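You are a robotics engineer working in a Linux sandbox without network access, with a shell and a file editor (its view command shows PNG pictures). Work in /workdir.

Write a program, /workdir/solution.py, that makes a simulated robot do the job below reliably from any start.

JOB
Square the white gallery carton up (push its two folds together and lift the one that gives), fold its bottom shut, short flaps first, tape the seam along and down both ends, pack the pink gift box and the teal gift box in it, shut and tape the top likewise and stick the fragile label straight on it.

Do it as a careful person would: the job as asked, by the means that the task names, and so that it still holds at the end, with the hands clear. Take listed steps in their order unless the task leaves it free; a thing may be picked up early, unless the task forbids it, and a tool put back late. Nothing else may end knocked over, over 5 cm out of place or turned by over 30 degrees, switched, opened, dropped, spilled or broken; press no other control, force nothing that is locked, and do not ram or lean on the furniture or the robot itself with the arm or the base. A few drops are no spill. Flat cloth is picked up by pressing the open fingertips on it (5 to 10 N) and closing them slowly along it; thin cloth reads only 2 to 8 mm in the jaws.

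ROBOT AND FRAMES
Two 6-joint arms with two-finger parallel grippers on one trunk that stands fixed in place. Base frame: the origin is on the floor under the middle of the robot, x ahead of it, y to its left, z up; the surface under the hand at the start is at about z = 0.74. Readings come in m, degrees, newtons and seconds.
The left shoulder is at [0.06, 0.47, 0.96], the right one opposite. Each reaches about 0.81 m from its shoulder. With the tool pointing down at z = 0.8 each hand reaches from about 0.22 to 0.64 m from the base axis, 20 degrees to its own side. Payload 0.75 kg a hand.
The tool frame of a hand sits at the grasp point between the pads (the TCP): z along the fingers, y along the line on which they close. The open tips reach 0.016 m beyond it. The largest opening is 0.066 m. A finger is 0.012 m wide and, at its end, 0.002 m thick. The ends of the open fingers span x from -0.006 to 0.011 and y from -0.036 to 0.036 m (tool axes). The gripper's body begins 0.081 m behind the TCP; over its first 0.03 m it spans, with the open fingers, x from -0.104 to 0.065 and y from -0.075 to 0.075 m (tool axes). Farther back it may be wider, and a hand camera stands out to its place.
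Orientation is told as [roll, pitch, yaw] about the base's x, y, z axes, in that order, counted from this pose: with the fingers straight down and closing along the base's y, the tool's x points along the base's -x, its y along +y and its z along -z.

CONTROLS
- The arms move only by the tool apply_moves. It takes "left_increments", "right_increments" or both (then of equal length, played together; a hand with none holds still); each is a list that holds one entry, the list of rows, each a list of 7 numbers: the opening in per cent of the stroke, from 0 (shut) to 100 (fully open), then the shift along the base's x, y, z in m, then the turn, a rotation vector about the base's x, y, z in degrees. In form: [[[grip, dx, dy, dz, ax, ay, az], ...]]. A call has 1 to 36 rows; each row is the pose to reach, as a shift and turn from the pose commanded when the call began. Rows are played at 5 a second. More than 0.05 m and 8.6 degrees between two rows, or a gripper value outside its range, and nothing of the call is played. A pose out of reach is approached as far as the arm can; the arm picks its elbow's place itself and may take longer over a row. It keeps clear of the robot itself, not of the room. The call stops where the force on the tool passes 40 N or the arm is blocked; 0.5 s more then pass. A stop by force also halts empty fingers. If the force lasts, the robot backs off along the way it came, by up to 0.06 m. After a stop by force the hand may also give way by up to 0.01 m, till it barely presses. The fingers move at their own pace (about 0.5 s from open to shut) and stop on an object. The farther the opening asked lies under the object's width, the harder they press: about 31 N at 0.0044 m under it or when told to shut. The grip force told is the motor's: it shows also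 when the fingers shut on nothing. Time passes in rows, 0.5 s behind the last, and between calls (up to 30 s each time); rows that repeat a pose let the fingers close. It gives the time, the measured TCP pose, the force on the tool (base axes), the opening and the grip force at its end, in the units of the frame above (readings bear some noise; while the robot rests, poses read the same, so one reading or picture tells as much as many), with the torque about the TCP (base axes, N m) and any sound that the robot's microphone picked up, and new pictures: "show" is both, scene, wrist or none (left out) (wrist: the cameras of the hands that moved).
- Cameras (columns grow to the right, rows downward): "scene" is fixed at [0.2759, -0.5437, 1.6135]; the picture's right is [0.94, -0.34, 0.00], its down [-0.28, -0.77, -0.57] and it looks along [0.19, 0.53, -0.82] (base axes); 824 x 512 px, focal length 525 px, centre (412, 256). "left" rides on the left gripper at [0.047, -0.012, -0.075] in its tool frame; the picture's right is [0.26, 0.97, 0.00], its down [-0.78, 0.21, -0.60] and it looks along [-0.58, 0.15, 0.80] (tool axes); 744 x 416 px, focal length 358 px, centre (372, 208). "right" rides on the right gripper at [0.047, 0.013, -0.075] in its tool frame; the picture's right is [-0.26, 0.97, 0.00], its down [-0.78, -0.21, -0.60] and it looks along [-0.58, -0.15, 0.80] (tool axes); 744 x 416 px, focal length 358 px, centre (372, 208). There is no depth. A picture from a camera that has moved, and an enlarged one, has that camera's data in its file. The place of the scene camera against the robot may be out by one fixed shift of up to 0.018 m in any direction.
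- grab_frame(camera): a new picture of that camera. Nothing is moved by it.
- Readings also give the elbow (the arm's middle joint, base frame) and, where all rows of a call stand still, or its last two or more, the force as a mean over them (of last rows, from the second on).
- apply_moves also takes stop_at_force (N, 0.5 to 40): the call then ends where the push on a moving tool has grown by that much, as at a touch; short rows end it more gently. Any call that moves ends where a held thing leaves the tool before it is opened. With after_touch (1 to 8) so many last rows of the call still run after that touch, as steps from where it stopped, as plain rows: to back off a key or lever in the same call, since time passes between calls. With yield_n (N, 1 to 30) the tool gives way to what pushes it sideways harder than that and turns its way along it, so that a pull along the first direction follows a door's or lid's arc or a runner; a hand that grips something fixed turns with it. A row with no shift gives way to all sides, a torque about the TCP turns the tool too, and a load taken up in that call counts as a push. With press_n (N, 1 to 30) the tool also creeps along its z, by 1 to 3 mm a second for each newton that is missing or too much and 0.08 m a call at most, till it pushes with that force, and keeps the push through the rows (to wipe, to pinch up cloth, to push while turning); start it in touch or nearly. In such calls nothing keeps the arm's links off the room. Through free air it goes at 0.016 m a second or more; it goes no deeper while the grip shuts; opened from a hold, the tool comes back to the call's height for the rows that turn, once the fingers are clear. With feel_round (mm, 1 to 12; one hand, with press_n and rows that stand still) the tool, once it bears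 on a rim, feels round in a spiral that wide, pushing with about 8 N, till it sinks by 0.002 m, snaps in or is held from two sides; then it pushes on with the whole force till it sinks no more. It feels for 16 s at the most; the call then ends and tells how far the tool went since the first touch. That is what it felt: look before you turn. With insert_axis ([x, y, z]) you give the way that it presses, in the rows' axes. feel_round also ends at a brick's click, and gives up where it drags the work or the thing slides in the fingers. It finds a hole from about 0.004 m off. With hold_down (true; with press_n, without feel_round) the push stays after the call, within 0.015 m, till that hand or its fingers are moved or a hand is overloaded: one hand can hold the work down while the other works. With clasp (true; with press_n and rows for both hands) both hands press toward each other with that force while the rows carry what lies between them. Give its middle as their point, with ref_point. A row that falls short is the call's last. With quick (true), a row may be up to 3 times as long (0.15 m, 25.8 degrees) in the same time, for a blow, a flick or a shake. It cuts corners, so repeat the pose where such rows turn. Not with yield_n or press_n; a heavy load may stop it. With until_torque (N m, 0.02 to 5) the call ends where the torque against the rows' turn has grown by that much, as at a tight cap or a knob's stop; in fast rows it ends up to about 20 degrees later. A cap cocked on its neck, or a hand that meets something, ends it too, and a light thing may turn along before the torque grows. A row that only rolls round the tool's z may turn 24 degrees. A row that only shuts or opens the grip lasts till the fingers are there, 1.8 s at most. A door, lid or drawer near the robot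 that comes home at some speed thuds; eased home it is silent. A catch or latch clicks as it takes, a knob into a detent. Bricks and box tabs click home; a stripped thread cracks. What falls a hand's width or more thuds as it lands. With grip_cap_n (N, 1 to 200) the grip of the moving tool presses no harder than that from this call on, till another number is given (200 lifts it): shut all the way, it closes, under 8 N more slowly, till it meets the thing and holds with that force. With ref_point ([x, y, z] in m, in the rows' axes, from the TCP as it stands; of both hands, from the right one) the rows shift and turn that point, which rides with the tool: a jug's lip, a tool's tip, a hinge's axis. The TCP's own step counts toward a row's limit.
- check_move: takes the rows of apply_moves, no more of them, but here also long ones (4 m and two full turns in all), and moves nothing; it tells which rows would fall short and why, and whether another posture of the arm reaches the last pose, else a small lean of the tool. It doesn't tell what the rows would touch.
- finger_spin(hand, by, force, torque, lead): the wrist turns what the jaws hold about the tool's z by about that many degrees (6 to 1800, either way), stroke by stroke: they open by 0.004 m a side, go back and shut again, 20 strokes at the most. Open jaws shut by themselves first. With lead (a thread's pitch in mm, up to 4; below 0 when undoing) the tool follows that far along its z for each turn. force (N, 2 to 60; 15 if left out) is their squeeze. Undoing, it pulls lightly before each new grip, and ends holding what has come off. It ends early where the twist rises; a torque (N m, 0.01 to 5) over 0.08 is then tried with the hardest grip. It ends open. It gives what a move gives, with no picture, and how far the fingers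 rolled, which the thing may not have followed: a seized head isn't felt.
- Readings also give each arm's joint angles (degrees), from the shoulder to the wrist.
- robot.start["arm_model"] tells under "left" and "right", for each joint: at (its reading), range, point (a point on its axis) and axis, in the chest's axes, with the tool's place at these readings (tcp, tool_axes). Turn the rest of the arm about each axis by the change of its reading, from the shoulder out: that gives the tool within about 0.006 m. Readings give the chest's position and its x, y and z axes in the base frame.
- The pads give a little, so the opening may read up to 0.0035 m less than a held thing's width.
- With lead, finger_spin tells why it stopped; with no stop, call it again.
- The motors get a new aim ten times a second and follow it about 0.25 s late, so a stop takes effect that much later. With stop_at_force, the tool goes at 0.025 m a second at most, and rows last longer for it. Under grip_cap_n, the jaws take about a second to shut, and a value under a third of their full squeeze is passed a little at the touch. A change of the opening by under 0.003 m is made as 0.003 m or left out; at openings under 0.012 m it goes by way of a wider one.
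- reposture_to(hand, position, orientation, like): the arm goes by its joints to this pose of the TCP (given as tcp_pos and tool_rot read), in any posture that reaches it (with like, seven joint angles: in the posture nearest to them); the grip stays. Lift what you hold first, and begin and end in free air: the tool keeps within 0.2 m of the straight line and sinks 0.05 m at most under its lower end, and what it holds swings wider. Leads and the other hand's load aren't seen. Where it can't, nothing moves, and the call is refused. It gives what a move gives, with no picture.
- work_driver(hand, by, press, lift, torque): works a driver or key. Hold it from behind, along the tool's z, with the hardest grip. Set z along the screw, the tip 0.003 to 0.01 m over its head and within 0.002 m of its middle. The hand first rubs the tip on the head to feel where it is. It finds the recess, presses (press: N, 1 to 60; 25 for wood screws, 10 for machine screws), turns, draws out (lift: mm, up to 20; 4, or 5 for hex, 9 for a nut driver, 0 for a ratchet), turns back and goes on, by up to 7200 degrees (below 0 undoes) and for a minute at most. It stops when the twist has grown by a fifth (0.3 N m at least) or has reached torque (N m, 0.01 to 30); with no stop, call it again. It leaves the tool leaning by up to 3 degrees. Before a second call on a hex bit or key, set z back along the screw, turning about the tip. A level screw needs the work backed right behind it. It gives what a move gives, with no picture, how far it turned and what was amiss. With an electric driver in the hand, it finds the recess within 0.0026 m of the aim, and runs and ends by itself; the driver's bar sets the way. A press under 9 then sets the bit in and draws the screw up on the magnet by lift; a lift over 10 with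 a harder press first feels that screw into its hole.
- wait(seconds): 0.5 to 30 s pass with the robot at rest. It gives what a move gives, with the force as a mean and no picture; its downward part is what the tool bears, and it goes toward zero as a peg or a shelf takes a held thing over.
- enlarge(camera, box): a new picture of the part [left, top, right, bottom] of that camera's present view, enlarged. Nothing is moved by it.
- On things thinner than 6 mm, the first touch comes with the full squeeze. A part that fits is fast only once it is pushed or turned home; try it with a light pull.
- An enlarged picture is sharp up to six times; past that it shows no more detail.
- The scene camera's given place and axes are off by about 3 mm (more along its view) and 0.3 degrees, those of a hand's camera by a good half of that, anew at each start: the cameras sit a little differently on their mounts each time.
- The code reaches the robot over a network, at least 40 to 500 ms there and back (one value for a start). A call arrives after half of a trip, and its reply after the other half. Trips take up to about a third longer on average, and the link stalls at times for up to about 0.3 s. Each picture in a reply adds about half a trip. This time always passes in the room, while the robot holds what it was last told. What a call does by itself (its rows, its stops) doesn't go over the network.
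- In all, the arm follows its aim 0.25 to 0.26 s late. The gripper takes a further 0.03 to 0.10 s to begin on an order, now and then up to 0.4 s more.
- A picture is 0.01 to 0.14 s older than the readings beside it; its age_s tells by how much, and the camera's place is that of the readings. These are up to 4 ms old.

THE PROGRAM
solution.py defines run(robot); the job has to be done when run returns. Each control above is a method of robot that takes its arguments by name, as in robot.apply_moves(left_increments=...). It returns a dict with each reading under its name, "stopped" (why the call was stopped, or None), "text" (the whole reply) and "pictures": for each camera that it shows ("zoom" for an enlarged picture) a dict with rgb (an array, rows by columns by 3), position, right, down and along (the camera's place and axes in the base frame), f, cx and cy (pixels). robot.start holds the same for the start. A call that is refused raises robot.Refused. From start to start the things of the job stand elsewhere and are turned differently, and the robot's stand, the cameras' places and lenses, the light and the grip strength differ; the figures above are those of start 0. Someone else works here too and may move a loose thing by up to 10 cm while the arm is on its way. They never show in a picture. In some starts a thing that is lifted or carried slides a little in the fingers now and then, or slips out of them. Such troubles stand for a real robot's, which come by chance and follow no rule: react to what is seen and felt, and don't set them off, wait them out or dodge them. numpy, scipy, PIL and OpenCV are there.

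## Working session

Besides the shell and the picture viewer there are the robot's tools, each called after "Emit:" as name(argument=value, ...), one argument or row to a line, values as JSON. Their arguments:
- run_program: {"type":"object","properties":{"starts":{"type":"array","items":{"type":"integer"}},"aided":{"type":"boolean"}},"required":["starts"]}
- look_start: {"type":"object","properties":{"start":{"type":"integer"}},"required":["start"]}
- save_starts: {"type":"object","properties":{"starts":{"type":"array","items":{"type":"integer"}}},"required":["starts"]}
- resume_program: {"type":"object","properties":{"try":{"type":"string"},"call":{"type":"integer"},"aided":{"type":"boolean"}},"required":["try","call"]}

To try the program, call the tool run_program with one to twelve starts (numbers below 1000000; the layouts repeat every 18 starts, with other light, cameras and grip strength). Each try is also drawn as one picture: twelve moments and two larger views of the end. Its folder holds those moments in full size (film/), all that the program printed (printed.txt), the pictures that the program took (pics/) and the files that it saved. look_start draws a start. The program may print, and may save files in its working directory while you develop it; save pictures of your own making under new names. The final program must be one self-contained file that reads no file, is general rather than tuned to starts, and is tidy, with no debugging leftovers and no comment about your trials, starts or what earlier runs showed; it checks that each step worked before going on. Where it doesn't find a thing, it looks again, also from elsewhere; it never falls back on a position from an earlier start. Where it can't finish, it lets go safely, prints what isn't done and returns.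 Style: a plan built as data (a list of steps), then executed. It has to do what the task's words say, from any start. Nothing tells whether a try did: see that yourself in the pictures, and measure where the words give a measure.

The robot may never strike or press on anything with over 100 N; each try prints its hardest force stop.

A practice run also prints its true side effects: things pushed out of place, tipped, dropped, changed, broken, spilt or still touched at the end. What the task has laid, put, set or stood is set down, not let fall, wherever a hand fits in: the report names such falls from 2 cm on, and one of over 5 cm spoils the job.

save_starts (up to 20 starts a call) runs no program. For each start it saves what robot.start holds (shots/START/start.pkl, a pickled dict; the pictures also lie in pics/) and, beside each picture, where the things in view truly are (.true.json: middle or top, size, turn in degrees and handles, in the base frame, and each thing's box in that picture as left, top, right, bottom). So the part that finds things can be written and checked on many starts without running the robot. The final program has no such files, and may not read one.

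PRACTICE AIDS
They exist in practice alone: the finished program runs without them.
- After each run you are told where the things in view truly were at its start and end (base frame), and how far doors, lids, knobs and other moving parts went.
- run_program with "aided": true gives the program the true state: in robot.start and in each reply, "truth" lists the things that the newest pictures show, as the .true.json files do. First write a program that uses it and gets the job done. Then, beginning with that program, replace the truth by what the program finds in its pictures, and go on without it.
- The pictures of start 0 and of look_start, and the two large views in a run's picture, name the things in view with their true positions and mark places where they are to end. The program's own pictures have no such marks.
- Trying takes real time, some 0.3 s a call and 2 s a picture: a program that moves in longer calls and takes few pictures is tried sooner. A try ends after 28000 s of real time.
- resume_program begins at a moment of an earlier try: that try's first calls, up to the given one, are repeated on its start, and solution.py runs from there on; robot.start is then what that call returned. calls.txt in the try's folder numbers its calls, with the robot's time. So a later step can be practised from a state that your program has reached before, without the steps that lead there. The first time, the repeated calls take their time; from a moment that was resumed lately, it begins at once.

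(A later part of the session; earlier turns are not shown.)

```bash
cd /workdir; ls; ls dev src; wc -l src/*
```

```text
dev
pics
runs
shots
solution.py
src
start0
dev:
a1.py
a2.py
c1.py
c2.py
cal1.py
cal2.py
cal3.py
devrig.py
dry.py
e1.py
e10.py
e11.py
e12.py
e13.py
e14.py
e15.py
e16.py
e17.py
e2.py
e3.py
e4.py
e5.py
e6.py
e7.py
e8.py
e9.py
grid.py
kin.py
last
lib.py
mk
mont.py
ov.py
resume.txt
rig.py
see

src:
a_geom.py
b_arm.py
c_view.py
d_rig.py
e_space.py
f_mover.py
g_things.py
  131 src/a_geom.py
   98 src/b_arm.py
   41 src/c_view.py
  160 src/d_rig.py
  138 src/e_space.py
   62 src/f_mover.py
   77 src/g_things.py
  707 total
```

```bash
cd /workdir; cat src/a_geom.py src/b_arm.py src/c_view.py
```

```text
import re

import cv2
import numpy as np
from scipy.ndimage import map_coordinates
from scipy.optimize import least_squares
from scipy.spatial.transform import Rotation

# ---------------------------------------------------------------- geometry

X, Y, Z = np.eye(3)
DOWN = np.diag([-1.0, 1.0, -1.0])    # tool axes with the fingers straight down


class Trouble(Exception):
    """A step could not be done or did not work."""


def vec(*values):
    return np.array(values, float)


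def unit(v):
    v = np.asarray(v, float)
    return v / np.linalg.norm(v, axis=-1, keepdims=True)


def about(axis, degrees):
    """Rotation matrices about a coordinate axis, for one angle or many."""
    a = np.radians(degrees)
    m = np.zeros(np.shape(a) + (3, 3))
    i, j = (axis + 1) % 3, (axis + 2) % 3
    m[..., axis, axis] = 1
    m[..., i, i] = m[..., j, j] = np.cos(a)
    m[..., j, i] = np.sin(a)
    m[..., i, j] = -np.sin(a)
    return m


def rx(degrees):
    return about(0, degrees)


def ry(degrees):
    return about(1, degrees)


def rz(degrees):
    return about(2, degrees)


def spin(rotvec):
    return Rotation.from_rotvec(rotvec, degrees=True).as_matrix()


def rotvec(matrix):
    return Rotation.from_matrix(matrix).as_rotvec(degrees=True)


def angle_between(a, b):
    return np.linalg.norm(rotvec(b @ a.T))


def blend(a, b, t):
    return spin(t * rotvec(b @ a.T)) @ a


def wrap(degrees, period=360):
    return (degrees + period / 2) % period - period / 2


def cosd(degrees):
    return np.cos(np.radians(degrees))


def sind(degrees):
    return np.sin(np.radians(degrees))


def heading(v):
    return np.degrees(np.arctan2(v[1], v[0]))


def aimed(yaw, pitch=0.0, roll=0.0):
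    """Tool axes with the fingers raised by pitch from straight down toward yaw."""
    return rz(yaw) @ ry(-pitch) @ DOWN @ rz(roll)


def tool_axes(along, closing):
    """Tool axes from the way the fingers point and the line on which they close."""
    z = unit(along)
    y = unit(closing - z * np.dot(closing, z))
    return np.column_stack([np.cross(y, z), y, z])


class Frame:
    """A place and axes; calling it maps its own coordinates to the parent's."""

    def __init__(self, p, R=np.eye(3)):
        self.p, self.R = np.array(p, float), np.array(R, float)

    def __call__(self, *point):
        return self.p + np.asarray(point[0] if len(point) == 1 else point, float) @ self.R.T

    def __matmul__(self, other):
        return Frame(self(other.p), self.R @ other.R)

    def __add__(self, shift):
        return Frame(self.p + shift, self.R)

    def __sub__(self, shift):
        return Frame(self.p - shift, self.R)

    def local(self, points):
        return (np.asarray(points, float) - self.p) @ self.R

    def inverse(self):
        return Frame(-self.p @ self.R, self.R.T)

    def turned(self, R, pivot):
        return Frame(pivot + R @ (self.p - pivot), R @ self.R)

    def toward(self, other, t):
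        return Frame(self.p + (other.p - self.p) * t, blend(self.R, other.R, t))


def placed(point, R, tool_point):
    """The tool frame with axes R that has its own tool_point at point."""
    return Frame(point - R @ tool_point, R)


# -------------------------------------------------------------------- arms

HANDS = ('left', 'right')
STROKE = 0.066
JOINT_LOW = vec(-173, -102, 4, -173, -103, -173)
JOINT_HIGH = vec(173, 68, 176, 173, 124, 173)
JOINT_FRICTION = vec(0.22, 1.0, 0.5, 0.28, 0.3, 0.28)    # degrees of lag either way
JOINT_PLAY = vec(0.08, 0.08, 0.1, 0.3, 0.2, 0.4)         # misses too small to mend
UPPER_ARM, FOREARM, HAND_LENGTH = vec(0.06, 0, 0.3), 0.3, 0.2
FLANGE = np.array([[0, 0, 1], [0, 1, 0], [-1, 0, 0.0]])
TIP = vec(0.005, 0, 0.017)    # the middle of the shut fingers' end, in tool axes


def other(hand):
    return HANDS[hand == 'left']


def fingertip(side, opening=STROKE):
    """The end of the finger on the tool's +y (side 1) or -y (side -1) side."""
    return TIP + Y * side * opening / 2


def joint_sag(q):
    return vec(0, 0.5 + 1.35 * sind(q[1] + 11.3), 0.35, 0, 0, 0)


class Arm:
    """Kinematics of one arm, as read (nominal) and as it truly stands."""

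    def __init__(self, name):
        self.name = name
        self.side = 1 if name == 'left' else -1
        self.shoulder = vec(0.06, 0.47 * self.side, 0.96)
        self.errors = np.zeros(15)    # joint offsets, shoulder shift (mm), camera shift (mm) and turn

    def chain(self, q):
        """Elbow, wrist, TCP and tool axes for one row of joint angles or many."""
        q, s = np.asarray(q, float), -self.side
        R = rz(s * q[..., 0]) @ ry(q[..., 1])
        elbow = self.shoulder + R @ UPPER_ARM
        R = R @ ry(q[..., 2] - 90)
        wrist = elbow + FOREARM * R[..., 0]
        R = R @ rx(s * q[..., 3]) @ ry(q[..., 4]) @ rx(s * q[..., 5]) @ FLANGE
        return elbow, wrist, wrist + HAND_LENGTH * R[..., 2], R

    def nominal(self, q):
        return Frame(*self.chain(q)[2:])

    def pose(self, q, errors=None):
        e = self.errors if errors is None else errors
        return self.nominal(q + e[:6]) + e[6:9] / 1000

    def solve_nominal(self, p, R):
        """Joint angles for one tool pose or many; NaN where it is too far."""
        s = -self.side
        w = p - HAND_LENGTH * R[..., 2] - self.shoulder
        a, b, d = np.linalg.norm(UPPER_ARM), FOREARM, np.linalg.norm(w, axis=-1)
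        bend = np.degrees(np.arctan2(UPPER_ARM[0], UPPER_ARM[2]))
        with np.errstate(invalid='ignore'):
            at_shoulder = np.degrees(np.arccos((a * a + d * d - b * b) / (2 * a * d)))
            at_elbow = np.degrees(np.arccos((a * a + b * b - d * d) / (2 * a * b)))
        waist = np.degrees(np.arctan2(w[..., 1], w[..., 0]))
        lean = np.degrees(np.arctan2(np.hypot(w[..., 0], w[..., 1]), w[..., 2])) - at_shoulder - bend
        elbow = 180 - at_elbow + bend
        M = np.swapaxes(rz(waist) @ ry(lean + elbow - 90), -1, -2) @ R @ FLANGE.T
        return np.stack([s * waist, lean, elbow,
                         s * np.degrees(np.arctan2(M[..., 1, 0], -M[..., 2, 0])),
                         np.degrees(np.arccos(np.clip(M[..., 0, 0], -1, 1))),
                         s * np.degrees(np.arctan2(M[..., 0, 1], M[..., 0, 2]))], -1)

    def solve(self, frames):
        """Joint readings along a path of true tool frames, for both postures of the wrist."""
        p, R = np.array([f.p for f in frames]), np.array([f.R for f in frames])
        q = self.solve_nominal(p - self.errors[6:9] / 1000, R)
        both = np.array([q, flipped(q)]) - self.errors[:6]
        return both[:, :1] + np.cumsum(wrap(np.diff(both, axis=1, prepend=both[:, :1])), axis=1)

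    def follow(self, frames, start):
        """Joint readings along a path that begins at start; raises Trouble if the arm cannot follow it."""
        q = min(self.solve(frames), key=lambda q: np.abs(wrap(q[0] - start)).sum())
        q = q - 360 * np.round((q[0] - start) / 360)
        bad = ~(leeway(q) >= -1)
        if bad.any():
            i = int(np.argmax(bad))
            raise Trouble(f'the {self.name} hand cannot reach {frames[i].p.round(3)} (joints {q[i].round()})')
        return q


def flipped(q):
    """The other posture of the wrist for the same tool pose."""
    return wrap(q * vec(1, 1, 1, 1, -1, 1) + vec(0, 0, 0, 180, 0, 180))


def leeway(q):
    """Degrees left to the nearest joint limit."""
    return np.minimum(q - JOINT_LOW, JOINT_HIGH - q).min(-1)


# ----------------------------------------------------------------- cameras

CAMERA_PLACE = {'left': vec(0.047, -0.012, -0.075), 'right': vec(0.047, 0.013, -0.075)}


class View:
    """A picture, with the camera's place as told and as it truly is."""

    def __init__(self, picture, arm=None, q=None):
        self.rgb = np.asarray(picture['rgb'])[..., :3]
        self.f, self.centre = picture['f'], vec(picture['cx'], picture['cy']) - 0.5
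        axes = np.column_stack([picture['right'], picture['down'], picture['along']])
        self.told = Frame(picture['position'], Rotation.from_matrix(axes).as_matrix())
        self.arm, self.q, self.frame = arm, q, self.told

    def camera(self, errors):
        """The camera's true frame, given the errors of its arm or, for the scene camera, its own."""
        if self.arm is None:
            return Frame(self.told.p + errors[:3] / 1000, spin(errors[3:]) @ self.told.R)
        mount = self.arm.nominal(self.q).inverse() @ self.told
        return self.arm.pose(self.q, errors) @ Frame(mount.p + errors[9:12] / 1000, spin(errors[12:]) @ mount.R)

    def project(self, points, frame=None):
        d = (frame or self.frame).local(points)
        return self.centre + self.f * d[..., :2] / np.maximum(d[..., 2:], 1e-3)

    def rays(self, pixels):
        u = (np.asarray(pixels, float) - self.centre) / self.f
        return np.concatenate([u, np.ones_like(u[..., :1])], -1) @ self.frame.R.T

    def onto(self, pixels, z):
        """The points at height z that these pixels show."""
        d = self.rays(pixels)
        return self.frame.p + d * (z - self.frame.p[2]) / d[..., 2:]

    def sample(self, image, points, outside=0):
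        """The image resampled at a grid of points in the room."""
        u = self.project(points).astype(np.float32)
        return cv2.remap(image, u[..., 0], u[..., 1], cv2.INTER_LINEAR, borderValue=outside)
```

```bash
cd /workdir; cat src/d_rig.py src/e_space.py
```

```text
# ------------------------------------------------------------------ motion

class Drive:
    """How far each joint's order has to lead it against sag and friction; learnt on the way."""

    def __init__(self):
        self.up, self.down = JOINT_FRICTION.copy(), -JOINT_FRICTION
        self.way = np.zeros(6)         # the way each joint last went, from -1 to 1
        self.learnt_at = np.full(6, 999.0)

    def order(self, q, way):
        return q - joint_sag(q) + (1 + way) / 2 * self.up + (1 - way) / 2 * self.down

    def learn(self, q, miss):
        miss = 0.6 * np.clip(miss, -1.5, 1.5) * (np.abs(self.way) > 0.8)
        elsewhere = np.abs(q - self.learnt_at).max() > 8
        self.up += miss * ((self.way > 0) | elsewhere)
        self.down += miss * ((self.way < 0) | elsewhere)
        middle, half = (self.up + self.down) / 2, (self.up - self.down) / 2
        half = np.clip(half, 0.4 * JOINT_FRICTION, 1.8 * JOINT_FRICTION)
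        self.up, self.down, self.learnt_at = middle + half, middle - half, q


class Rig:
    """Moves the hands to true poses."""

    def __init__(self, robot):
        self.robot, self.reading = robot, dict(robot.start)
        self.arms = {h: Arm(h) for h in HANDS}
        self.drives = {h: Drive() for h in HANDS}
        self.goal = {h: self.q(h) for h in HANDS}         # joint readings aimed at
        self.command = {h: None for h in HANDS}           # what the robot was last told
        self.opening = {h: STROKE for h in HANDS}
        self.scene_errors = np.zeros(6)

    def call(self, name, **arguments):
        try:
            reply = getattr(self.robot, name)(**arguments)
        except self.robot.Refused as refusal:
            raise Trouble(f'{name} was refused: {refusal}')
        self.reading.update(reply)
        return reply

    def read_pose(self, h):
        R = Rotation.from_euler('xyz', self.reading[h + '_tool_rot'], degrees=True).as_matrix()
        return Frame(self.reading[h + '_tcp_pos'], R @ DOWN)

    def q(self, h):
        """The joint readings, refined by the tool pose, which is told more finely."""
        coarse = np.delete(np.array(self.reading[h + '_joint angles'], float), 2)
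        pose = self.read_pose(h)
        fine = self.arms[h].solve_nominal(pose.p, pose.R)
        return next((q for q in (fine, flipped(fine)) if np.abs(q - coarse).max() < 0.5), coarse)

    def pose(self, h):
        return self.arms[h].pose(self.q(h))

    def aim(self, h):
        return self.arms[h].pose(self.goal[h])

    def force(self, h):
        return np.array(self.reading[h + '_ft_force'], float)

    def width(self, h):
        return self.reading[h + '_gripper_width']

    def view(self, camera, picture=None):
        picture = picture or self.call('grab_frame', camera=camera)['pictures'][camera]
        view = View(picture) if camera == 'scene' else View(picture, self.arms[camera], self.q(camera))
        view.frame = view.camera(self.scene_errors if camera == 'scene' else self.arms[camera].errors)
        return view

    def repose(self, h, q):
        """Goes to joint angles by an absolute order, after which the command is known exactly."""
        pose = self.arms[h].nominal(q)
        rpy = Rotation.from_matrix(pose.R @ DOWN).as_euler('xyz', degrees=True)
        self.call('reposture_to', hand=h, position=pose.p.tolist(), orientation=rpy.tolist(),
                  like=np.insert(q, 2, 0).tolist())
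        self.command[h], self.goal[h], self.drives[h].way = pose, self.q(h), np.zeros(6)

    def play(self, tracks, hold=0, **options):
        """Plays {hand: (rows of joint angles, openings)}; returns the reason of a stop, or None."""
        rows = {}
        for h, (joints, openings) in tracks.items():
            q, way, rows[h] = self.goal[h], self.drives[h].way, []
            for after, opening in zip(joints, openings):
                step, q = after - q, after
                way = way + (np.sign(step) - way) * (1 - np.exp(-(step / 0.03) ** 2))
                rows[h].append((self.arms[h].nominal(self.drives[h].order(q, way)), opening, q, way))
            rows[h] += rows[h][-1:] * hold
        count = len(next(iter(rows.values())))
        for part in np.array_split(np.arange(count), -(-count // 36)):
            increments = {
                h + '_increments': [[[float(np.clip(100 * rows[h][i][1] / STROKE, 0, 100)),
                                      *(rows[h][i][0].p - self.command[h].p).tolist(),
                                      *rotvec(rows[h][i][0].R @ self.command[h].R.T).tolist()] for i in part]]
                for h in rows}
            stopped = self.call('apply_moves', **increments, **options)['stopped']
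            if stopped:
                found = re.search(r'row (\d+)', stopped)
                last = part[min(int(found.group(1)), len(part)) - 1] if found else part[0]
                for h in rows:
                    self.opening[h], self.goal[h], self.drives[h].way = rows[h][last][1], self.q(h), np.zeros(6)
                    self.command[h] = self.arms[h].nominal(self.goal[h] - joint_sag(self.goal[h]))
                return stopped
            for h in rows:
                self.command[h], self.opening[h], self.goal[h], self.drives[h].way = rows[h][part[-1]]
        return None

    def move(self, step=0.03, turn=5.5, hold=0, options=None, **paths):
        """Moves one hand or both along straight pieces. A waypoint is a Frame,
        an opening, or both as a pair; the hands reach their n-th waypoints together."""
        paths = {h: w if isinstance(w, list) else [w] for h, w in paths.items()}
        now = {h: (self.aim(h), self.opening[h]) for h in paths}
        frames, openings = {h: [now[h][0]] for h in paths}, {h: [] for h in paths}
        for i in range(max(map(len, paths.values()))):
            then = {}
            for h, path in paths.items():
                w = path[min(i, len(path) - 1)]
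                then[h] = w if isinstance(w, tuple) else (w, now[h][1]) if isinstance(w, Frame) else (now[h][0], w)
            n = max(1, *(int(np.ceil(max(np.linalg.norm(then[h][0].p - now[h][0].p) / step,
                                         angle_between(now[h][0].R, then[h][0].R) / turn) - 1e-6)) for h in paths))
            for h in paths:
                for t in np.arange(1, n + 1) / n:
                    frames[h].append(now[h][0].toward(then[h][0], t))
                    openings[h].append(now[h][1] + (then[h][1] - now[h][1]) * t)
            now = then
        tracks = {h: (self.arms[h].follow(frames[h], self.goal[h])[1:], openings[h]) for h in paths}
        return self.play(tracks, hold, **(options or {}))

    def sweep(self, h, corners, opening=None):
        """Follows straight pieces in joint space."""
        arm, rows, q = self.arms[h], [], self.goal[h]
        for corner in corners:
            line = q + (corner - q) * np.linspace(0, 1, 41)[:, None]
            _, _, p, R = arm.chain(line)
            cost = np.max([np.linalg.norm(np.diff(p, axis=0), axis=1) / 0.034,
                           np.linalg.norm(rotvec(R[1:] @ R[:-1].transpose(0, 2, 1)), axis=1) / 6.0,
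                           np.abs(np.diff(line, axis=0)).max(1) / 8.0], axis=0) + 1e-9
            total = np.r_[0, np.cumsum(cost)]
            n = int(np.ceil(total[-1]))
            rows += [q + (corner - q) * np.interp(total[-1] * (k + 1) / n, total, np.linspace(0, 1, 41))
                     for k in range(n)]
            q = corner
        return self.play({h: (rows, [self.opening[h] if opening is None else opening] * len(rows))})

    def settle(self, *hands, within=0.001, tries=3):
        """Removes what is left of the tracking error, in free air."""
        for _ in range(tries):
            tracks = {}
            for h in hands:
                q, goal = self.q(h), self.goal[h]
                if np.abs(self.aim(h)(TIP) - self.pose(h)(TIP)).max() > within:
                    self.drives[h].learn(q, goal - q)
                    tracks[h] = [goal], [self.opening[h]]
                    self.goal[h] = np.where(np.abs(goal - q) > JOINT_PLAY, q, goal)
            if not tracks:
                return
            self.play(tracks)

# -------------------------------------------------------------- free space


class Boxes:
    """Oriented boxes: middles, axes and half sizes, with any leading dimensions."""

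    def __init__(self, middle, axes, half):
        self.middle, self.axes, self.half = middle, axes, np.broadcast_to(half, middle.shape)

    @staticmethod
    def spanning(*spans):
        """Boxes along the axes, each given as (x0, x1, y0, y1, z0, z1)."""
        s = np.array(spans, float).reshape(-1, 3, 2)
        return Boxes(s.mean(2), np.tile(np.eye(3), (len(s), 1, 1)), np.abs(s[..., 1] - s[..., 0]) / 2)

    @staticmethod
    def join(parts):
        return Boxes(np.concatenate([b.middle for b in parts], -2), np.concatenate([b.axes for b in parts], -3),
                     np.concatenate([b.half for b in parts], -2))

    def carried(self, p, R):
        """The boxes, moved by one pose or by many."""
        return Boxes(p[..., None, :] + self.middle @ np.swapaxes(R, -1, -2), R[..., None, :, :] @ self.axes, self.half)

    def at(self, frame):
        return self.carried(frame.p, frame.R)

    def gaps(self, other, most=0.05):
        """For each of many poses of these boxes, their least separation from the others, capped."""
        shape = self.middle.shape[:1] + other.middle.shape[-2:]
        middle, half = np.broadcast_to(other.middle, shape), np.broadcast_to(other.half, shape)
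        axes = np.broadcast_to(other.axes, shape + (3,))
        offset = np.einsum('nakj,nkji->naki', self.middle[:, :, None] - middle[:, None], axes)
        rough = np.linalg.norm(np.maximum(np.abs(offset) - half[:, None], 0), axis=-1)
        n, a, k = np.nonzero(rough - np.linalg.norm(self.half, axis=-1)[..., None] < most)
        t, ha, hb = offset[n, a, k], self.half[n, a], half[n, k]
        edges = np.swapaxes(self.axes[n, a], -1, -2) @ axes[n, k]
        crossed = np.cross(edges[:, :, None], np.eye(3)).reshape(-1, 9, 3)
        length = np.linalg.norm(crossed, axis=-1, keepdims=True)
        normals = np.concatenate([edges, np.broadcast_to(np.eye(3), edges.shape),
                                  np.where(length > 1e-3, crossed / np.maximum(length, 1e-3), X)], 1)
        apart = (np.abs(normals @ t[..., None]) - np.abs(normals) @ hb[..., None]
                 - np.abs(normals @ np.swapaxes(edges, -1, -2)) @ ha[..., None]).max((1, 2))
        gaps = np.full(shape[0], float(most))
        np.minimum.at(gaps, n, apart)
        return gaps


HAND_BODY = Boxes.spanning((-0.030, 0.032, -0.076, 0.076, -0.104, -0.079),    # rail
                           (-0.114, 0.014, -0.025, 0.025, -0.143, -0.101),    # motor and depth camera
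                           (0.030, 0.068, -0.033, 0.033, -0.098, -0.076),     # small camera
                           (-0.035, 0.035, -0.035, 0.035, -0.235, -0.140))    # wrist
FINGER_SLICES = ((-0.004, 0.014, 0.008, 0.000, 0.017), (-0.009, 0.019, 0.015, -0.020, 0.000),
                 (-0.015, 0.026, 0.025, -0.045, -0.020), (-0.027, 0.032, 0.028, -0.079, -0.045))
TABLE_TOP = 0.74
TABLE = Boxes.spanning((0.17, 1.3, -1, 1, 0.6, TABLE_TOP))
TRUNK = Boxes.spanning((-0.3, 0.17, -0.62, 0.62, 0.5, 0.833))


def hand_boxes(opening, skip=0):
    """The hand in tool axes, without the first skip slices of its fingers."""
    fingers = [(x0, x1, side * opening / 2, side * (opening / 2 + thick), z0, z1)
               for x0, x1, thick, z0, z1 in FINGER_SLICES[skip:] for side in (1, -1)]
    return Boxes.join([HAND_BODY, Boxes.spanning(*fingers)]) if fingers else HAND_BODY


def link_boxes(a, b, radius):
    along = unit(b - a)
    across = unit(np.cross(Z + 0.01 * X, along))
    half = np.linalg.norm(b - a, axis=-1, keepdims=True) / 2 * X + radius * vec(0.7, 1, 1)
    axes = np.stack([along, across, np.cross(along, across)], -1)
    return Boxes(((a + b) / 2)[..., None, :], axes[..., None, :, :], half[..., None, :])


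def arm_boxes(arm, q, tool):
    """The arm at these joint readings, with the boxes that ride on its tool."""
    elbow, wrist, p, R = arm.chain(q + arm.errors[:6])
    shift = arm.errors[6:9] / 1000
    return Boxes.join([tool.carried(p + shift, R), link_boxes(elbow + shift, wrist + shift, 0.038),
                       link_boxes(arm.shoulder + 0 * elbow, elbow, 0.04)])


def find_route(start, goal, gaps, margin=0.015):
    """Corners of a way in joint space along which gaps(q) stays over the margin,
    or over as much of it as the two ends have themselves."""
    ends = gaps(np.array([start, goal]))
    if ends[1] < -0.002:
        raise Trouble('there is no room for the hand')
    weight = vec(1, 1, 0.7, 0.4, 0.5, 0.3)

    def free(a, b):
        q = a + (b - a) * np.linspace(0, 1, 2 + int(np.abs((b - a) * weight).max() / 1.0))[:, None]
        need = np.minimum(*(gap - 0.001 + 0.0008 * np.abs((q - end) * weight).max(1)
                            for gap, end in zip(ends, (start, goal))))
        return (gaps(q) >= np.minimum(need, margin)).all()

    if free(start, goal):
        return [goal]
    random = np.random.default_rng(0)
    trees = [[start], [-1]], [[goal], [-1]]
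    low = np.maximum(np.minimum(start, goal) - vec(35, 45, 35, 50, 45, 60), JOINT_LOW)
    high = np.minimum(np.maximum(start, goal) + vec(35, 15, 35, 50, 45, 60), JOINT_HIGH)
    for i in range(4000):
        (nodes, parents), (others, _) = trees[i % 2], trees[1 - i % 2]
        sample = random.uniform(low, high)
        near = int(np.argmin(np.linalg.norm((np.array(nodes) - sample) * weight, axis=1)))
        reach = random.choice([4, 10, 25]) / np.linalg.norm((sample - nodes[near]) * weight)
        new = nodes[near] + (sample - nodes[near]) * min(1, reach)
        if not free(nodes[near], new):
            continue
        nodes.append(new)
        parents.append(near)
        meet = int(np.argmin(np.linalg.norm((np.array(others) - new) * weight, axis=1)))
        if free(new, others[meet]):
            break
    else:
        raise Trouble('no free way was found for the arm')
    halves = []
    for (nodes, parents), k in zip(trees, (len(nodes) - 1, meet)[::1 - 2 * (i % 2)]):
        halves.append([])
        while k >= 0:
            halves[-1].append(nodes[k])
            k = parents[k]
    way = halves[0][::-1] + halves[1]
    for _ in range(60):
        if len(way) < 3:
            break
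        a, b = np.sort(random.uniform(0, len(way) - 1, 2))
        qa, qb = (way[int(s)] + (way[int(s) + 1] - way[int(s)]) * (s % 1) for s in (a, b))
        if int(a) < int(b) and free(qa, qb):
            way = way[:int(a) + 1] + [qa, qb] + way[int(b) + 1:]
    corners, k = [], 0
    while k < len(way) - 1:
        k = next(j for j in range(len(way) - 1, k, -1) if j == k + 1 or free(way[k], way[j]))
        corners.append(way[k])
    return corners
```

```bash
cd /workdir; cat src/f_mover.py src/g_things.py dev/devrig.py; cat dev/mk dev/see; cat dev/e16.py dev/e17.py
```

```text
class Mover(Rig):
    """Finds postures and ways for the hands among the things on the table."""

    def __init__(self, robot):
        super().__init__(robot)
        self.things = {}                          # name: anything with a boxes() method
        self.loads = {h: None for h in HANDS}     # boxes that ride on a tool, in its axes

    def tool(self, h, opening=None, skip=0):
        hand = hand_boxes(self.opening[h] if opening is None else opening, skip)
        return hand if self.loads[h] is None else Boxes.join([hand, self.loads[h]])

    def surroundings(self, h, ignore=()):
        parts = [TRUNK] + [thing.boxes() for name, thing in self.things.items() if name not in ignore]
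        if 'table' not in ignore:
            parts.append(TABLE)
        if other(h) not in ignore:
            parts.append(arm_boxes(self.arms[other(h)], self.goal[other(h)], self.tool(other(h))))
        return Boxes.join(parts)

    def rate(self, h, frames, tool, around):
        """The better wrist posture for a path, as (score, joints, boxes); a score under 0 rules it out."""
        best = -np.inf, None, None
        for q in self.arms[h].solve(frames):
            if not leeway(q).min() > 1:
                continue
            ease = min(leeway(q).min() / 12, (np.abs(q[:, 4]).min() - 8) / 15, (q[:, 2].min() - 22) / 22)
            if ease < 0:
                continue
            boxes = arm_boxes(self.arms[h], q, tool)
            score = min(1, ease, boxes.gaps(around, 0.02).min() / 0.015)
            score *= 1 - np.abs(q[0] - self.goal[h]).sum() / 4000
            if score > best[0]:
                best = score, q, boxes
        return best

    def choose(self, h, path, options, opening=None, ignore=(), skip=2, keep=None):
        """Rates path(*option) for all options; gives the best as (option, joints), or the ranking's head."""
        tool, around = self.tool(h, opening, skip), self.surroundings(h, ignore)
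        rated = [(self.rate(h, path(*option), tool, around), i, option) for i, option in enumerate(options)]
        rated = [(score * (1 - 0.15 * i / len(rated)), option, q, boxes)
                 for (score, q, boxes), i, option in rated if score > 0]
        if not rated:
            raise Trouble(f'the {h} hand has no posture for {path.__name__.replace("_", " ")}')
        rated.sort(key=lambda r: -r[0])
        return rated[:keep] if keep else rated[0][1:3]

    def travel(self, h, q, opening=None, ignore=()):
        """Goes to these joint readings round whatever is in the way."""
        tool = self.tool(h, max(self.opening[h], opening or 0))
        around = self.surroundings(h, ignore)
        route = find_route(self.goal[h], q, lambda rows: arm_boxes(self.arms[h], rows, tool).gaps(around, 0.02))
        stopped = self.sweep(h, route, opening)
        if stopped:
            raise Trouble(f'the {h} arm was stopped on its way: {stopped}')

    def reach(self, h, frame, opening=None, ignore=()):
        def its_next_place():
            return [frame]
        self.travel(h, self.choose(h, its_next_place, [()], opening, ignore)[1][0], opening, ignore)


# ------------------------------------------------------------------ things

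LENGTH, WIDTH, HEIGHT = 0.2, 0.14, 0.1       # the carton, between its creases
FLAP, CARD = 0.07, 0.0035
GIFT = vec(0.125, 0.056, 0.034)
GIFT_SHAPE = Boxes.spanning((-GIFT[0] / 2, GIFT[0] / 2, -GIFT[1] / 2, GIFT[1] / 2, 0, GIFT[2]))
FEEDER_TOP = 0.075
FEEDER_SHAPE = Boxes.spanning((-0.06, 0.06, -0.059, 0.059, 0, FEEDER_TOP),
                              (-0.038, 0.038, -0.085, -0.059, FEEDER_TOP - 0.004, FEEDER_TOP))
BOARD_SHAPE = Boxes.spanning((0, 0.2, -0.23, 0.23, 0, 0.09), (0.03, 0.2, -0.23, 0.23, 0.09, 0.18),
                             (0.06, 0.2, -0.23, 0.23, 0.18, 0.27))
# The tape gun, lying on its side: x toward the nose, z along the rollers.
GUN_ROLL, GUN_ROLLER, ROLLER_RADIUS = vec(0.038, 0.0085, 0), vec(0.143, -0.0515, 0), 0.012
GUN_HANDLE_Y = -0.017
GUN_SHAPE = Boxes.spanning((-0.154, -0.024, -0.028, -0.006, -0.02, 0.02), (-0.016, 0.092, -0.03, 0.047, -0.029, 0.029),
                           (0, 0.076, -0.046, 0.063, -0.029, 0.029), (0.09, 0.134, -0.055, 0, -0.029, 0.026),
                           (0.131, 0.155, -0.0635, -0.0395, -0.029, 0.026))


class Thing:
    """A rigid thing: its frame and its shape in that frame."""

    def __init__(self, frame, shape):
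        self.frame, self.shape = frame, shape

    def boxes(self):
        return self.shape.at(self.frame)


class Tube:
    """The carton before it is stood up. Its frame lies in the middle of the lowest wall:
    x from the bottom flaps to the top flaps, y toward the left fold, z into the tube."""

    def __init__(self, frame, angle=2.0):
        self.frame, self.angle = frame, angle

    def shape(self):
        ends = (-HEIGHT / 2 - FLAP, HEIGHT / 2 + FLAP)
        rise = rx(-self.angle)
        parts = [Boxes.spanning((*ends, -LENGTH / 2, LENGTH / 2, -CARD, 0)),
                 Boxes.spanning((*ends, -LENGTH / 2, LENGTH / 2, 0, CARD)).at(Frame(rise @ Y * -WIDTH)),
                 Boxes.spanning((*ends, -WIDTH, 0, 0, CARD)).at(Frame(Y * LENGTH / 2, rise)),
                 Boxes.spanning((*ends, -WIDTH, 0, -CARD, 0)).at(Frame(-Y * LENGTH / 2, rise))]
        return Boxes.join(parts)

    def boxes(self):
        return self.shape().at(self.frame)


class Carton:
    """The standing carton. Its frame lies in the middle of the upper rim, x along the seam.
    A side is 0, 90, 180 or 270: the heading of a wall's outer face. Flap angles count inward from upright."""

    def __init__(self, frame, height):
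        self.frame, self.height = frame, height
        self.flaps = {side: 0.0 for side in (0, 90, 180, 270)}

    @staticmethod
    def crease(side):
        """A flap's crease in the carton's frame, x pointing outward."""
        short = side % 180 == 0
        return Frame(rz(side) @ vec((LENGTH if short else WIDTH) / 2 + CARD / 2, 0, -0.004 * short), rz(side))

    def flap(self, side, angle=None):
        """A flap's frame in the room: z from its crease to its edge, x out of its outer face."""
        return self.frame @ self.crease(side) @ Frame(vec(0, 0, 0), ry(-(self.flaps[side] if angle is None else angle)))

    def boxes(self):
        parts = []
        for side in self.flaps:
            half = (WIDTH if side % 180 == 0 else LENGTH) / 2
            wall = Boxes.spanning((-CARD / 2, CARD / 2, -half - CARD, half + CARD, -self.height, 0))
            parts += [wall.at(self.frame @ self.crease(side)),
                      Boxes.spanning((-CARD / 2, CARD / 2, 0.003 - half, half - 0.003, 0, FLAP)).at(self.flap(side))]
        return Boxes.join(parts)


import os, glob, pickle, builtins
def print(*a):
    with open('log.txt','a') as f: f.write(' '.join(str(x) for x in a)+'\n')
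np.set_printoptions(suppress=True,linewidth=200)
class _P(pickle.Pickler):
    def reducer_override(s,o):
        if isinstance(o,type) and o.__name__ in globals() and globals()[o.__name__] is o and o.__module__ not in('builtins',) and not o.__module__.startswith(('numpy','scipy')): return eval,(f'__import__("builtins")._G["{o.__name__}"]',)
        return NotImplemented
builtins._G=globals()
Arm.joints=lambda s,fr:max(s.solve(fr),key=lambda q:(leeway(q).min()>0)+0.5*(q[0,4]>0))
class Dev(Mover):
    def __init__(s,robot):
        s.arms={h:Arm(h) for h in HANDS}
        super().__init__(robot); s.n=0; s.truth={}; s.mem={}
        s.scene0={k:v for k,v in robot.start.get('pictures',{}).get('scene',{}).items() if k!='rgb'}
        s.resumed=os.path.exists('/workdir/dev/resume.txt')
        if s.resumed:
            t,n=open('/workdir/dev/resume.txt').read().split()
            s.__dict__.update(pickle.load(open(glob.glob(f'/workdir/runs/{t}*')[0]+f'/st/{n}.pkl','rb'))); s.n=int(n); s.resumed=True
        s.note(robot.start)
    def note(s,r):
        for t in r.get('truth') or []: s.truth[t['name'].replace('white gallery ','')]=t
    def save(s):
        os.makedirs('st',exist_ok=True); d={k:v for k,v in s.__dict__.items() if k!='robot'}; d['reading']={k:v for k,v in s.reading.items() if k!='pictures'}
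        with open(f'st/{s.n}.pkl','wb') as f: _P(f).dump(d)
    def call(s,name,**k):
        s.save(); r=super().call(name,**k); s.n+=1; s.note(r)
        extra=[l for l in r.get('text','').split('\n') if l and not l.startswith(('time','left_','right_','chest','left joints','right joints','stopped in','stops so far'))]
        if extra and name not in('grab_frame','enlarge'): print('TEXT',s.n,extra)
        if r.get('stopped'): print('STOP',s.n,r['stopped'][:110])
        return r
    def pic(s,c): return s.call('grab_frame',camera=c)['pictures'][c]
    def zoom(s,c,box): return s.call('enlarge',camera=c,box=[int(b) for b in box])['pictures']['zoom']
    def peek(s,P,r=0.22):
        p=s.scene0; d=np.subtract(P,p['position']); z=d@p['along']; u,v=p['cx']+p['f']*(d@p['right'])/z,p['cy']+p['f']*(d@p['down'])/z; w=r*p['f']/z
        return s.zoom('scene',[max(0,u-w),max(0,v-w*0.7),min(824,u+w),min(512,v+w*0.7)])
    def st(s,*hs):
        for h in hs or HANDS:
            print(f"[{s.n}] t={s.reading['time']:.0f} {h[0]} p{s.pose(h).p.round(4)} e{((s.pose(h).p-s.aim(h).p)*1000).round().astype(int)} a{angle_between(s.pose(h).R,s.aim(h).R):.1f} F{s.force(h)} w{s.width(h)} g{s.reading[h+'_gripper_force']}")
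    def th(s): return s.truth['carton left wall']['now']
    def cs(s,tag=''):
        t=s.truth; c=t.get('carton',{})
        f=lambda e:' '.join(f"{w[0].upper()}{t[k]['now']:.0f}" for w in ('left','right','front','back') for k in [f'carton {w} {e} flap'] if k in t)
        print(f'[{s.n}]{tag}',c.get('centre'),c.get('yaw'),c.get('tilt'),'th',s.th() if 'carton left wall' in t else '?','bot',f('bottom'),'top',f('top'))
    def known(s,start):
        for h in HANDS: s.arms[h].errors=np.array(CAL[start][h],float)
    def go(s,h,F,opening=None): return s.sweep(h,s.arms[h].joints([F]),opening)
CAL={6:{'left':[0.9,0.1,-0.3,-3.4,-0.8,0.5,-5.8,-4.4,-0.1,-0.3,0.4,0.8,0.5,0.3,0],'right':[-0.9,0,-0.2,2.5,-0.2,0.5,-0.9,-0.6,0,-0.2,-0.8,-0.1,0.1,0.3,0]},
     7:{'left':[0.2,0.3,-0.7,-2.1,3.0,2.6,5.4,-2.9,-4.6,-2.7,0.2,-3.5,0.1,0,0],'right':[0.6,0.1,0.2,-1.5,1.3,-1.4,6.4,0.1,0.7,-1,0.2,0.7,0,0.2,0]},
     2:{'left':[0.1,0.2,-0.2,-0.5,0,-4.9,-1.2,0.2,0.4,-2.1,-0.8,2.6,0.2,0,0],'right':[0.1,0.4,0.2,-1.1,0.9,6.8,5.4,2.4,3.8,2.2,-0.2,-0.1,0,0,0]}}
def run(robot):
    g=Dev(robot)
    try: experiment(g)
    except Trouble as e:
        import traceback; print('TROUBLE',e,[f.lineno-EXP0 for f in traceback.extract_tb(e.__traceback__) if f.name=='experiment'])
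    g.save(); print('end call',g.n)
def K_of(g):
    "carton frame from the truth: origin mid front wall inner face, x bottom->top, y toward left wall, z inward"
    t=g.truth; b,p=t['carton front bottom flap'],t['carton front top flap']
    x=unit(np.subtract(p['pivot'],b['pivot'])); y=unit(np.array(b['axis'],float)); x=unit(x-y*(x@y)); R=np.column_stack([x,y,np.cross(x,y)])
    return Frame(np.array(t['carton']['centre'])+R[:,2]*0.00175,R)

def load_truth(g):
    t=g.truth; F=lambda k:Frame([*t[k]['centre'][:2],TABLE_TOP],rz(t[k]['yaw']))
    for k,n in (('pink gift box','pink'),('teal gift box','teal')):
        if k in t: g.things[n]=Thing(F(k),GIFT_SHAPE)
    if 'label feeder' in t: g.things['feeder']=Thing(F('label feeder'),FEEDER_SHAPE)
    if 'red tape gun' in t and t['red tape gun']['tilt']<2 and t['red tape gun']['centre'][2]<0.772: g.things['gun']=Thing(F('red tape gun')+Z*0.029,GUN_SHAPE)
    if 'board' not in g.things: c=t['carton']['centre']; g.things['board']=Thing(Frame(vec(c[0]+0.26,c[1]-0.08,TABLE_TOP)),BOARD_SHAPE)
#!/bin/bash
# mk file [try call]
cd /workdir; cat src/[a-y]_*.py dev/devrig.py > solution.py; echo "EXP0=$(( $(wc -l < solution.py) + 1 ))" >> solution.py; cat $1 >> solution.py
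if [ -n "$2" ]; then echo "$2 $3" > dev/resume.txt; else rm -f dev/resume.txt; fi
python3 dev/dry.py ${DRY:-6} $V
#!/bin/bash
# see [n last pics] [cols] [scale]
cd /workdir; d=$(dev/last); cat $d/log.txt; python3 dev/mont.py pics/m.png ${2:-2} ${3:-0.7} $(ls $d/pics/*.png | tail -${1:-4})
def experiment(g):
    g.known(6)
    c=np.array(g.truth['carton']['centre']); c[2]=0.74
    g.repose('right',g.arms['right'].joints([Frame(vec(0.4,-0.4,1.0),DOWN)])[0]); g.pic('right')
    g.repose('left',g.arms['left'].joints([Frame(vec(0.4,0.2,1.0),DOWN)])[0])
    load_truth(g); g.things['carton']=Tube(Frame(c+Z*CARD))
    G=g.things['gun'].frame
    held=Frame(vec(-0.055,GUN_HANDLE_Y,0.0),aimed(0,40,0))   # tool in the gun's frame
    T=G@held; back=T-T.R[:,2]*0.07
    g.reach('right',back); g.move(right=T,step=0.015); g.settle('right'); g.st('right')
    g.move(right=0.0,hold=3); g.st('right'); print(g.truth['red tape gun'])
    del g.things['gun']; g.loads['right']=GUN_SHAPE.at(held.inverse())
    g.move(right=T+Z*0.1,step=0.015); g.st('right'); g.pic('right'); print(g.truth['red tape gun'])
    psi=160
    def gun(p,phi):
        Tv=rz(psi)@X; R=np.column_stack([-Z,-Tv,np.cross(Z,Tv)])@rz(-phi)
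        return placed(p,R,GUN_ROLLER)@held
    p0=c+vec(0.07,-0.17,0.0121+ROLLER_RADIUS)
    g.reach('right',gun(p0+Z*0.04,-20)); g.settle('right'); g.st('right'); g.pic('right'); print(g.truth['red tape gun'])
    g.reach('left',placed(c+vec(0,-0.0,0.04),aimed(-70,40),TIP)); g.move(left=placed(c+vec(0,-0.0,0.002),aimed(-70,40),TIP),step=0.01); g.st('left')
    g.peek(p0+Z*0.1)
    g.move(right=gun(p0-Z*0.005,-20),step=0.005); g.st('right'); g.cs()
    p1=p0+rz(psi)@X*0.12
    g.move(right=gun(p1-Z*0.005,-20),step=0.008); g.st('right'); g.cs(); g.pic('right'); g.peek(p0,0.15); print(list(g.truth))
def experiment(g):
    c=np.array(g.truth['carton']['centre']); c[2]=0.74
    held=Frame(vec(-0.055,GUN_HANDLE_Y,0.0),aimed(0,40,0))
    def gun(p,phi):
        R=np.column_stack([-Z,-Tv,np.cross(Z,Tv)])@rz(-phi)
        return placed(p,R,GUN_ROLLER)@held
    p0=c+vec(0.04,-0.17,0.0121+ROLLER_RADIUS)
    for psi,phi,d in ((160,36,0.012),(180,-55,0.02)):
        Tv=rz(psi)@X
        g.move(right=g.aim('right')+Z*0.04); g.reach('right',gun(p0+Z*0.02,phi)); g.settle('right'); g.st('right'); print(g.goal['right'].round())
        g.move(right=gun(p0-Z*d,phi),step=0.005,hold=6); g.st('right')
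        g.move(right=gun(p0+Tv*0.06-Z*d,phi),step=0.005); g.st('right'); g.peek(p0+Z*0.02,0.12)
        print(g.truth['red tape gun'])
    g.move(right=g.aim('right')+Z*0.04); g.peek(p0+Z*0.02,0.12)
```

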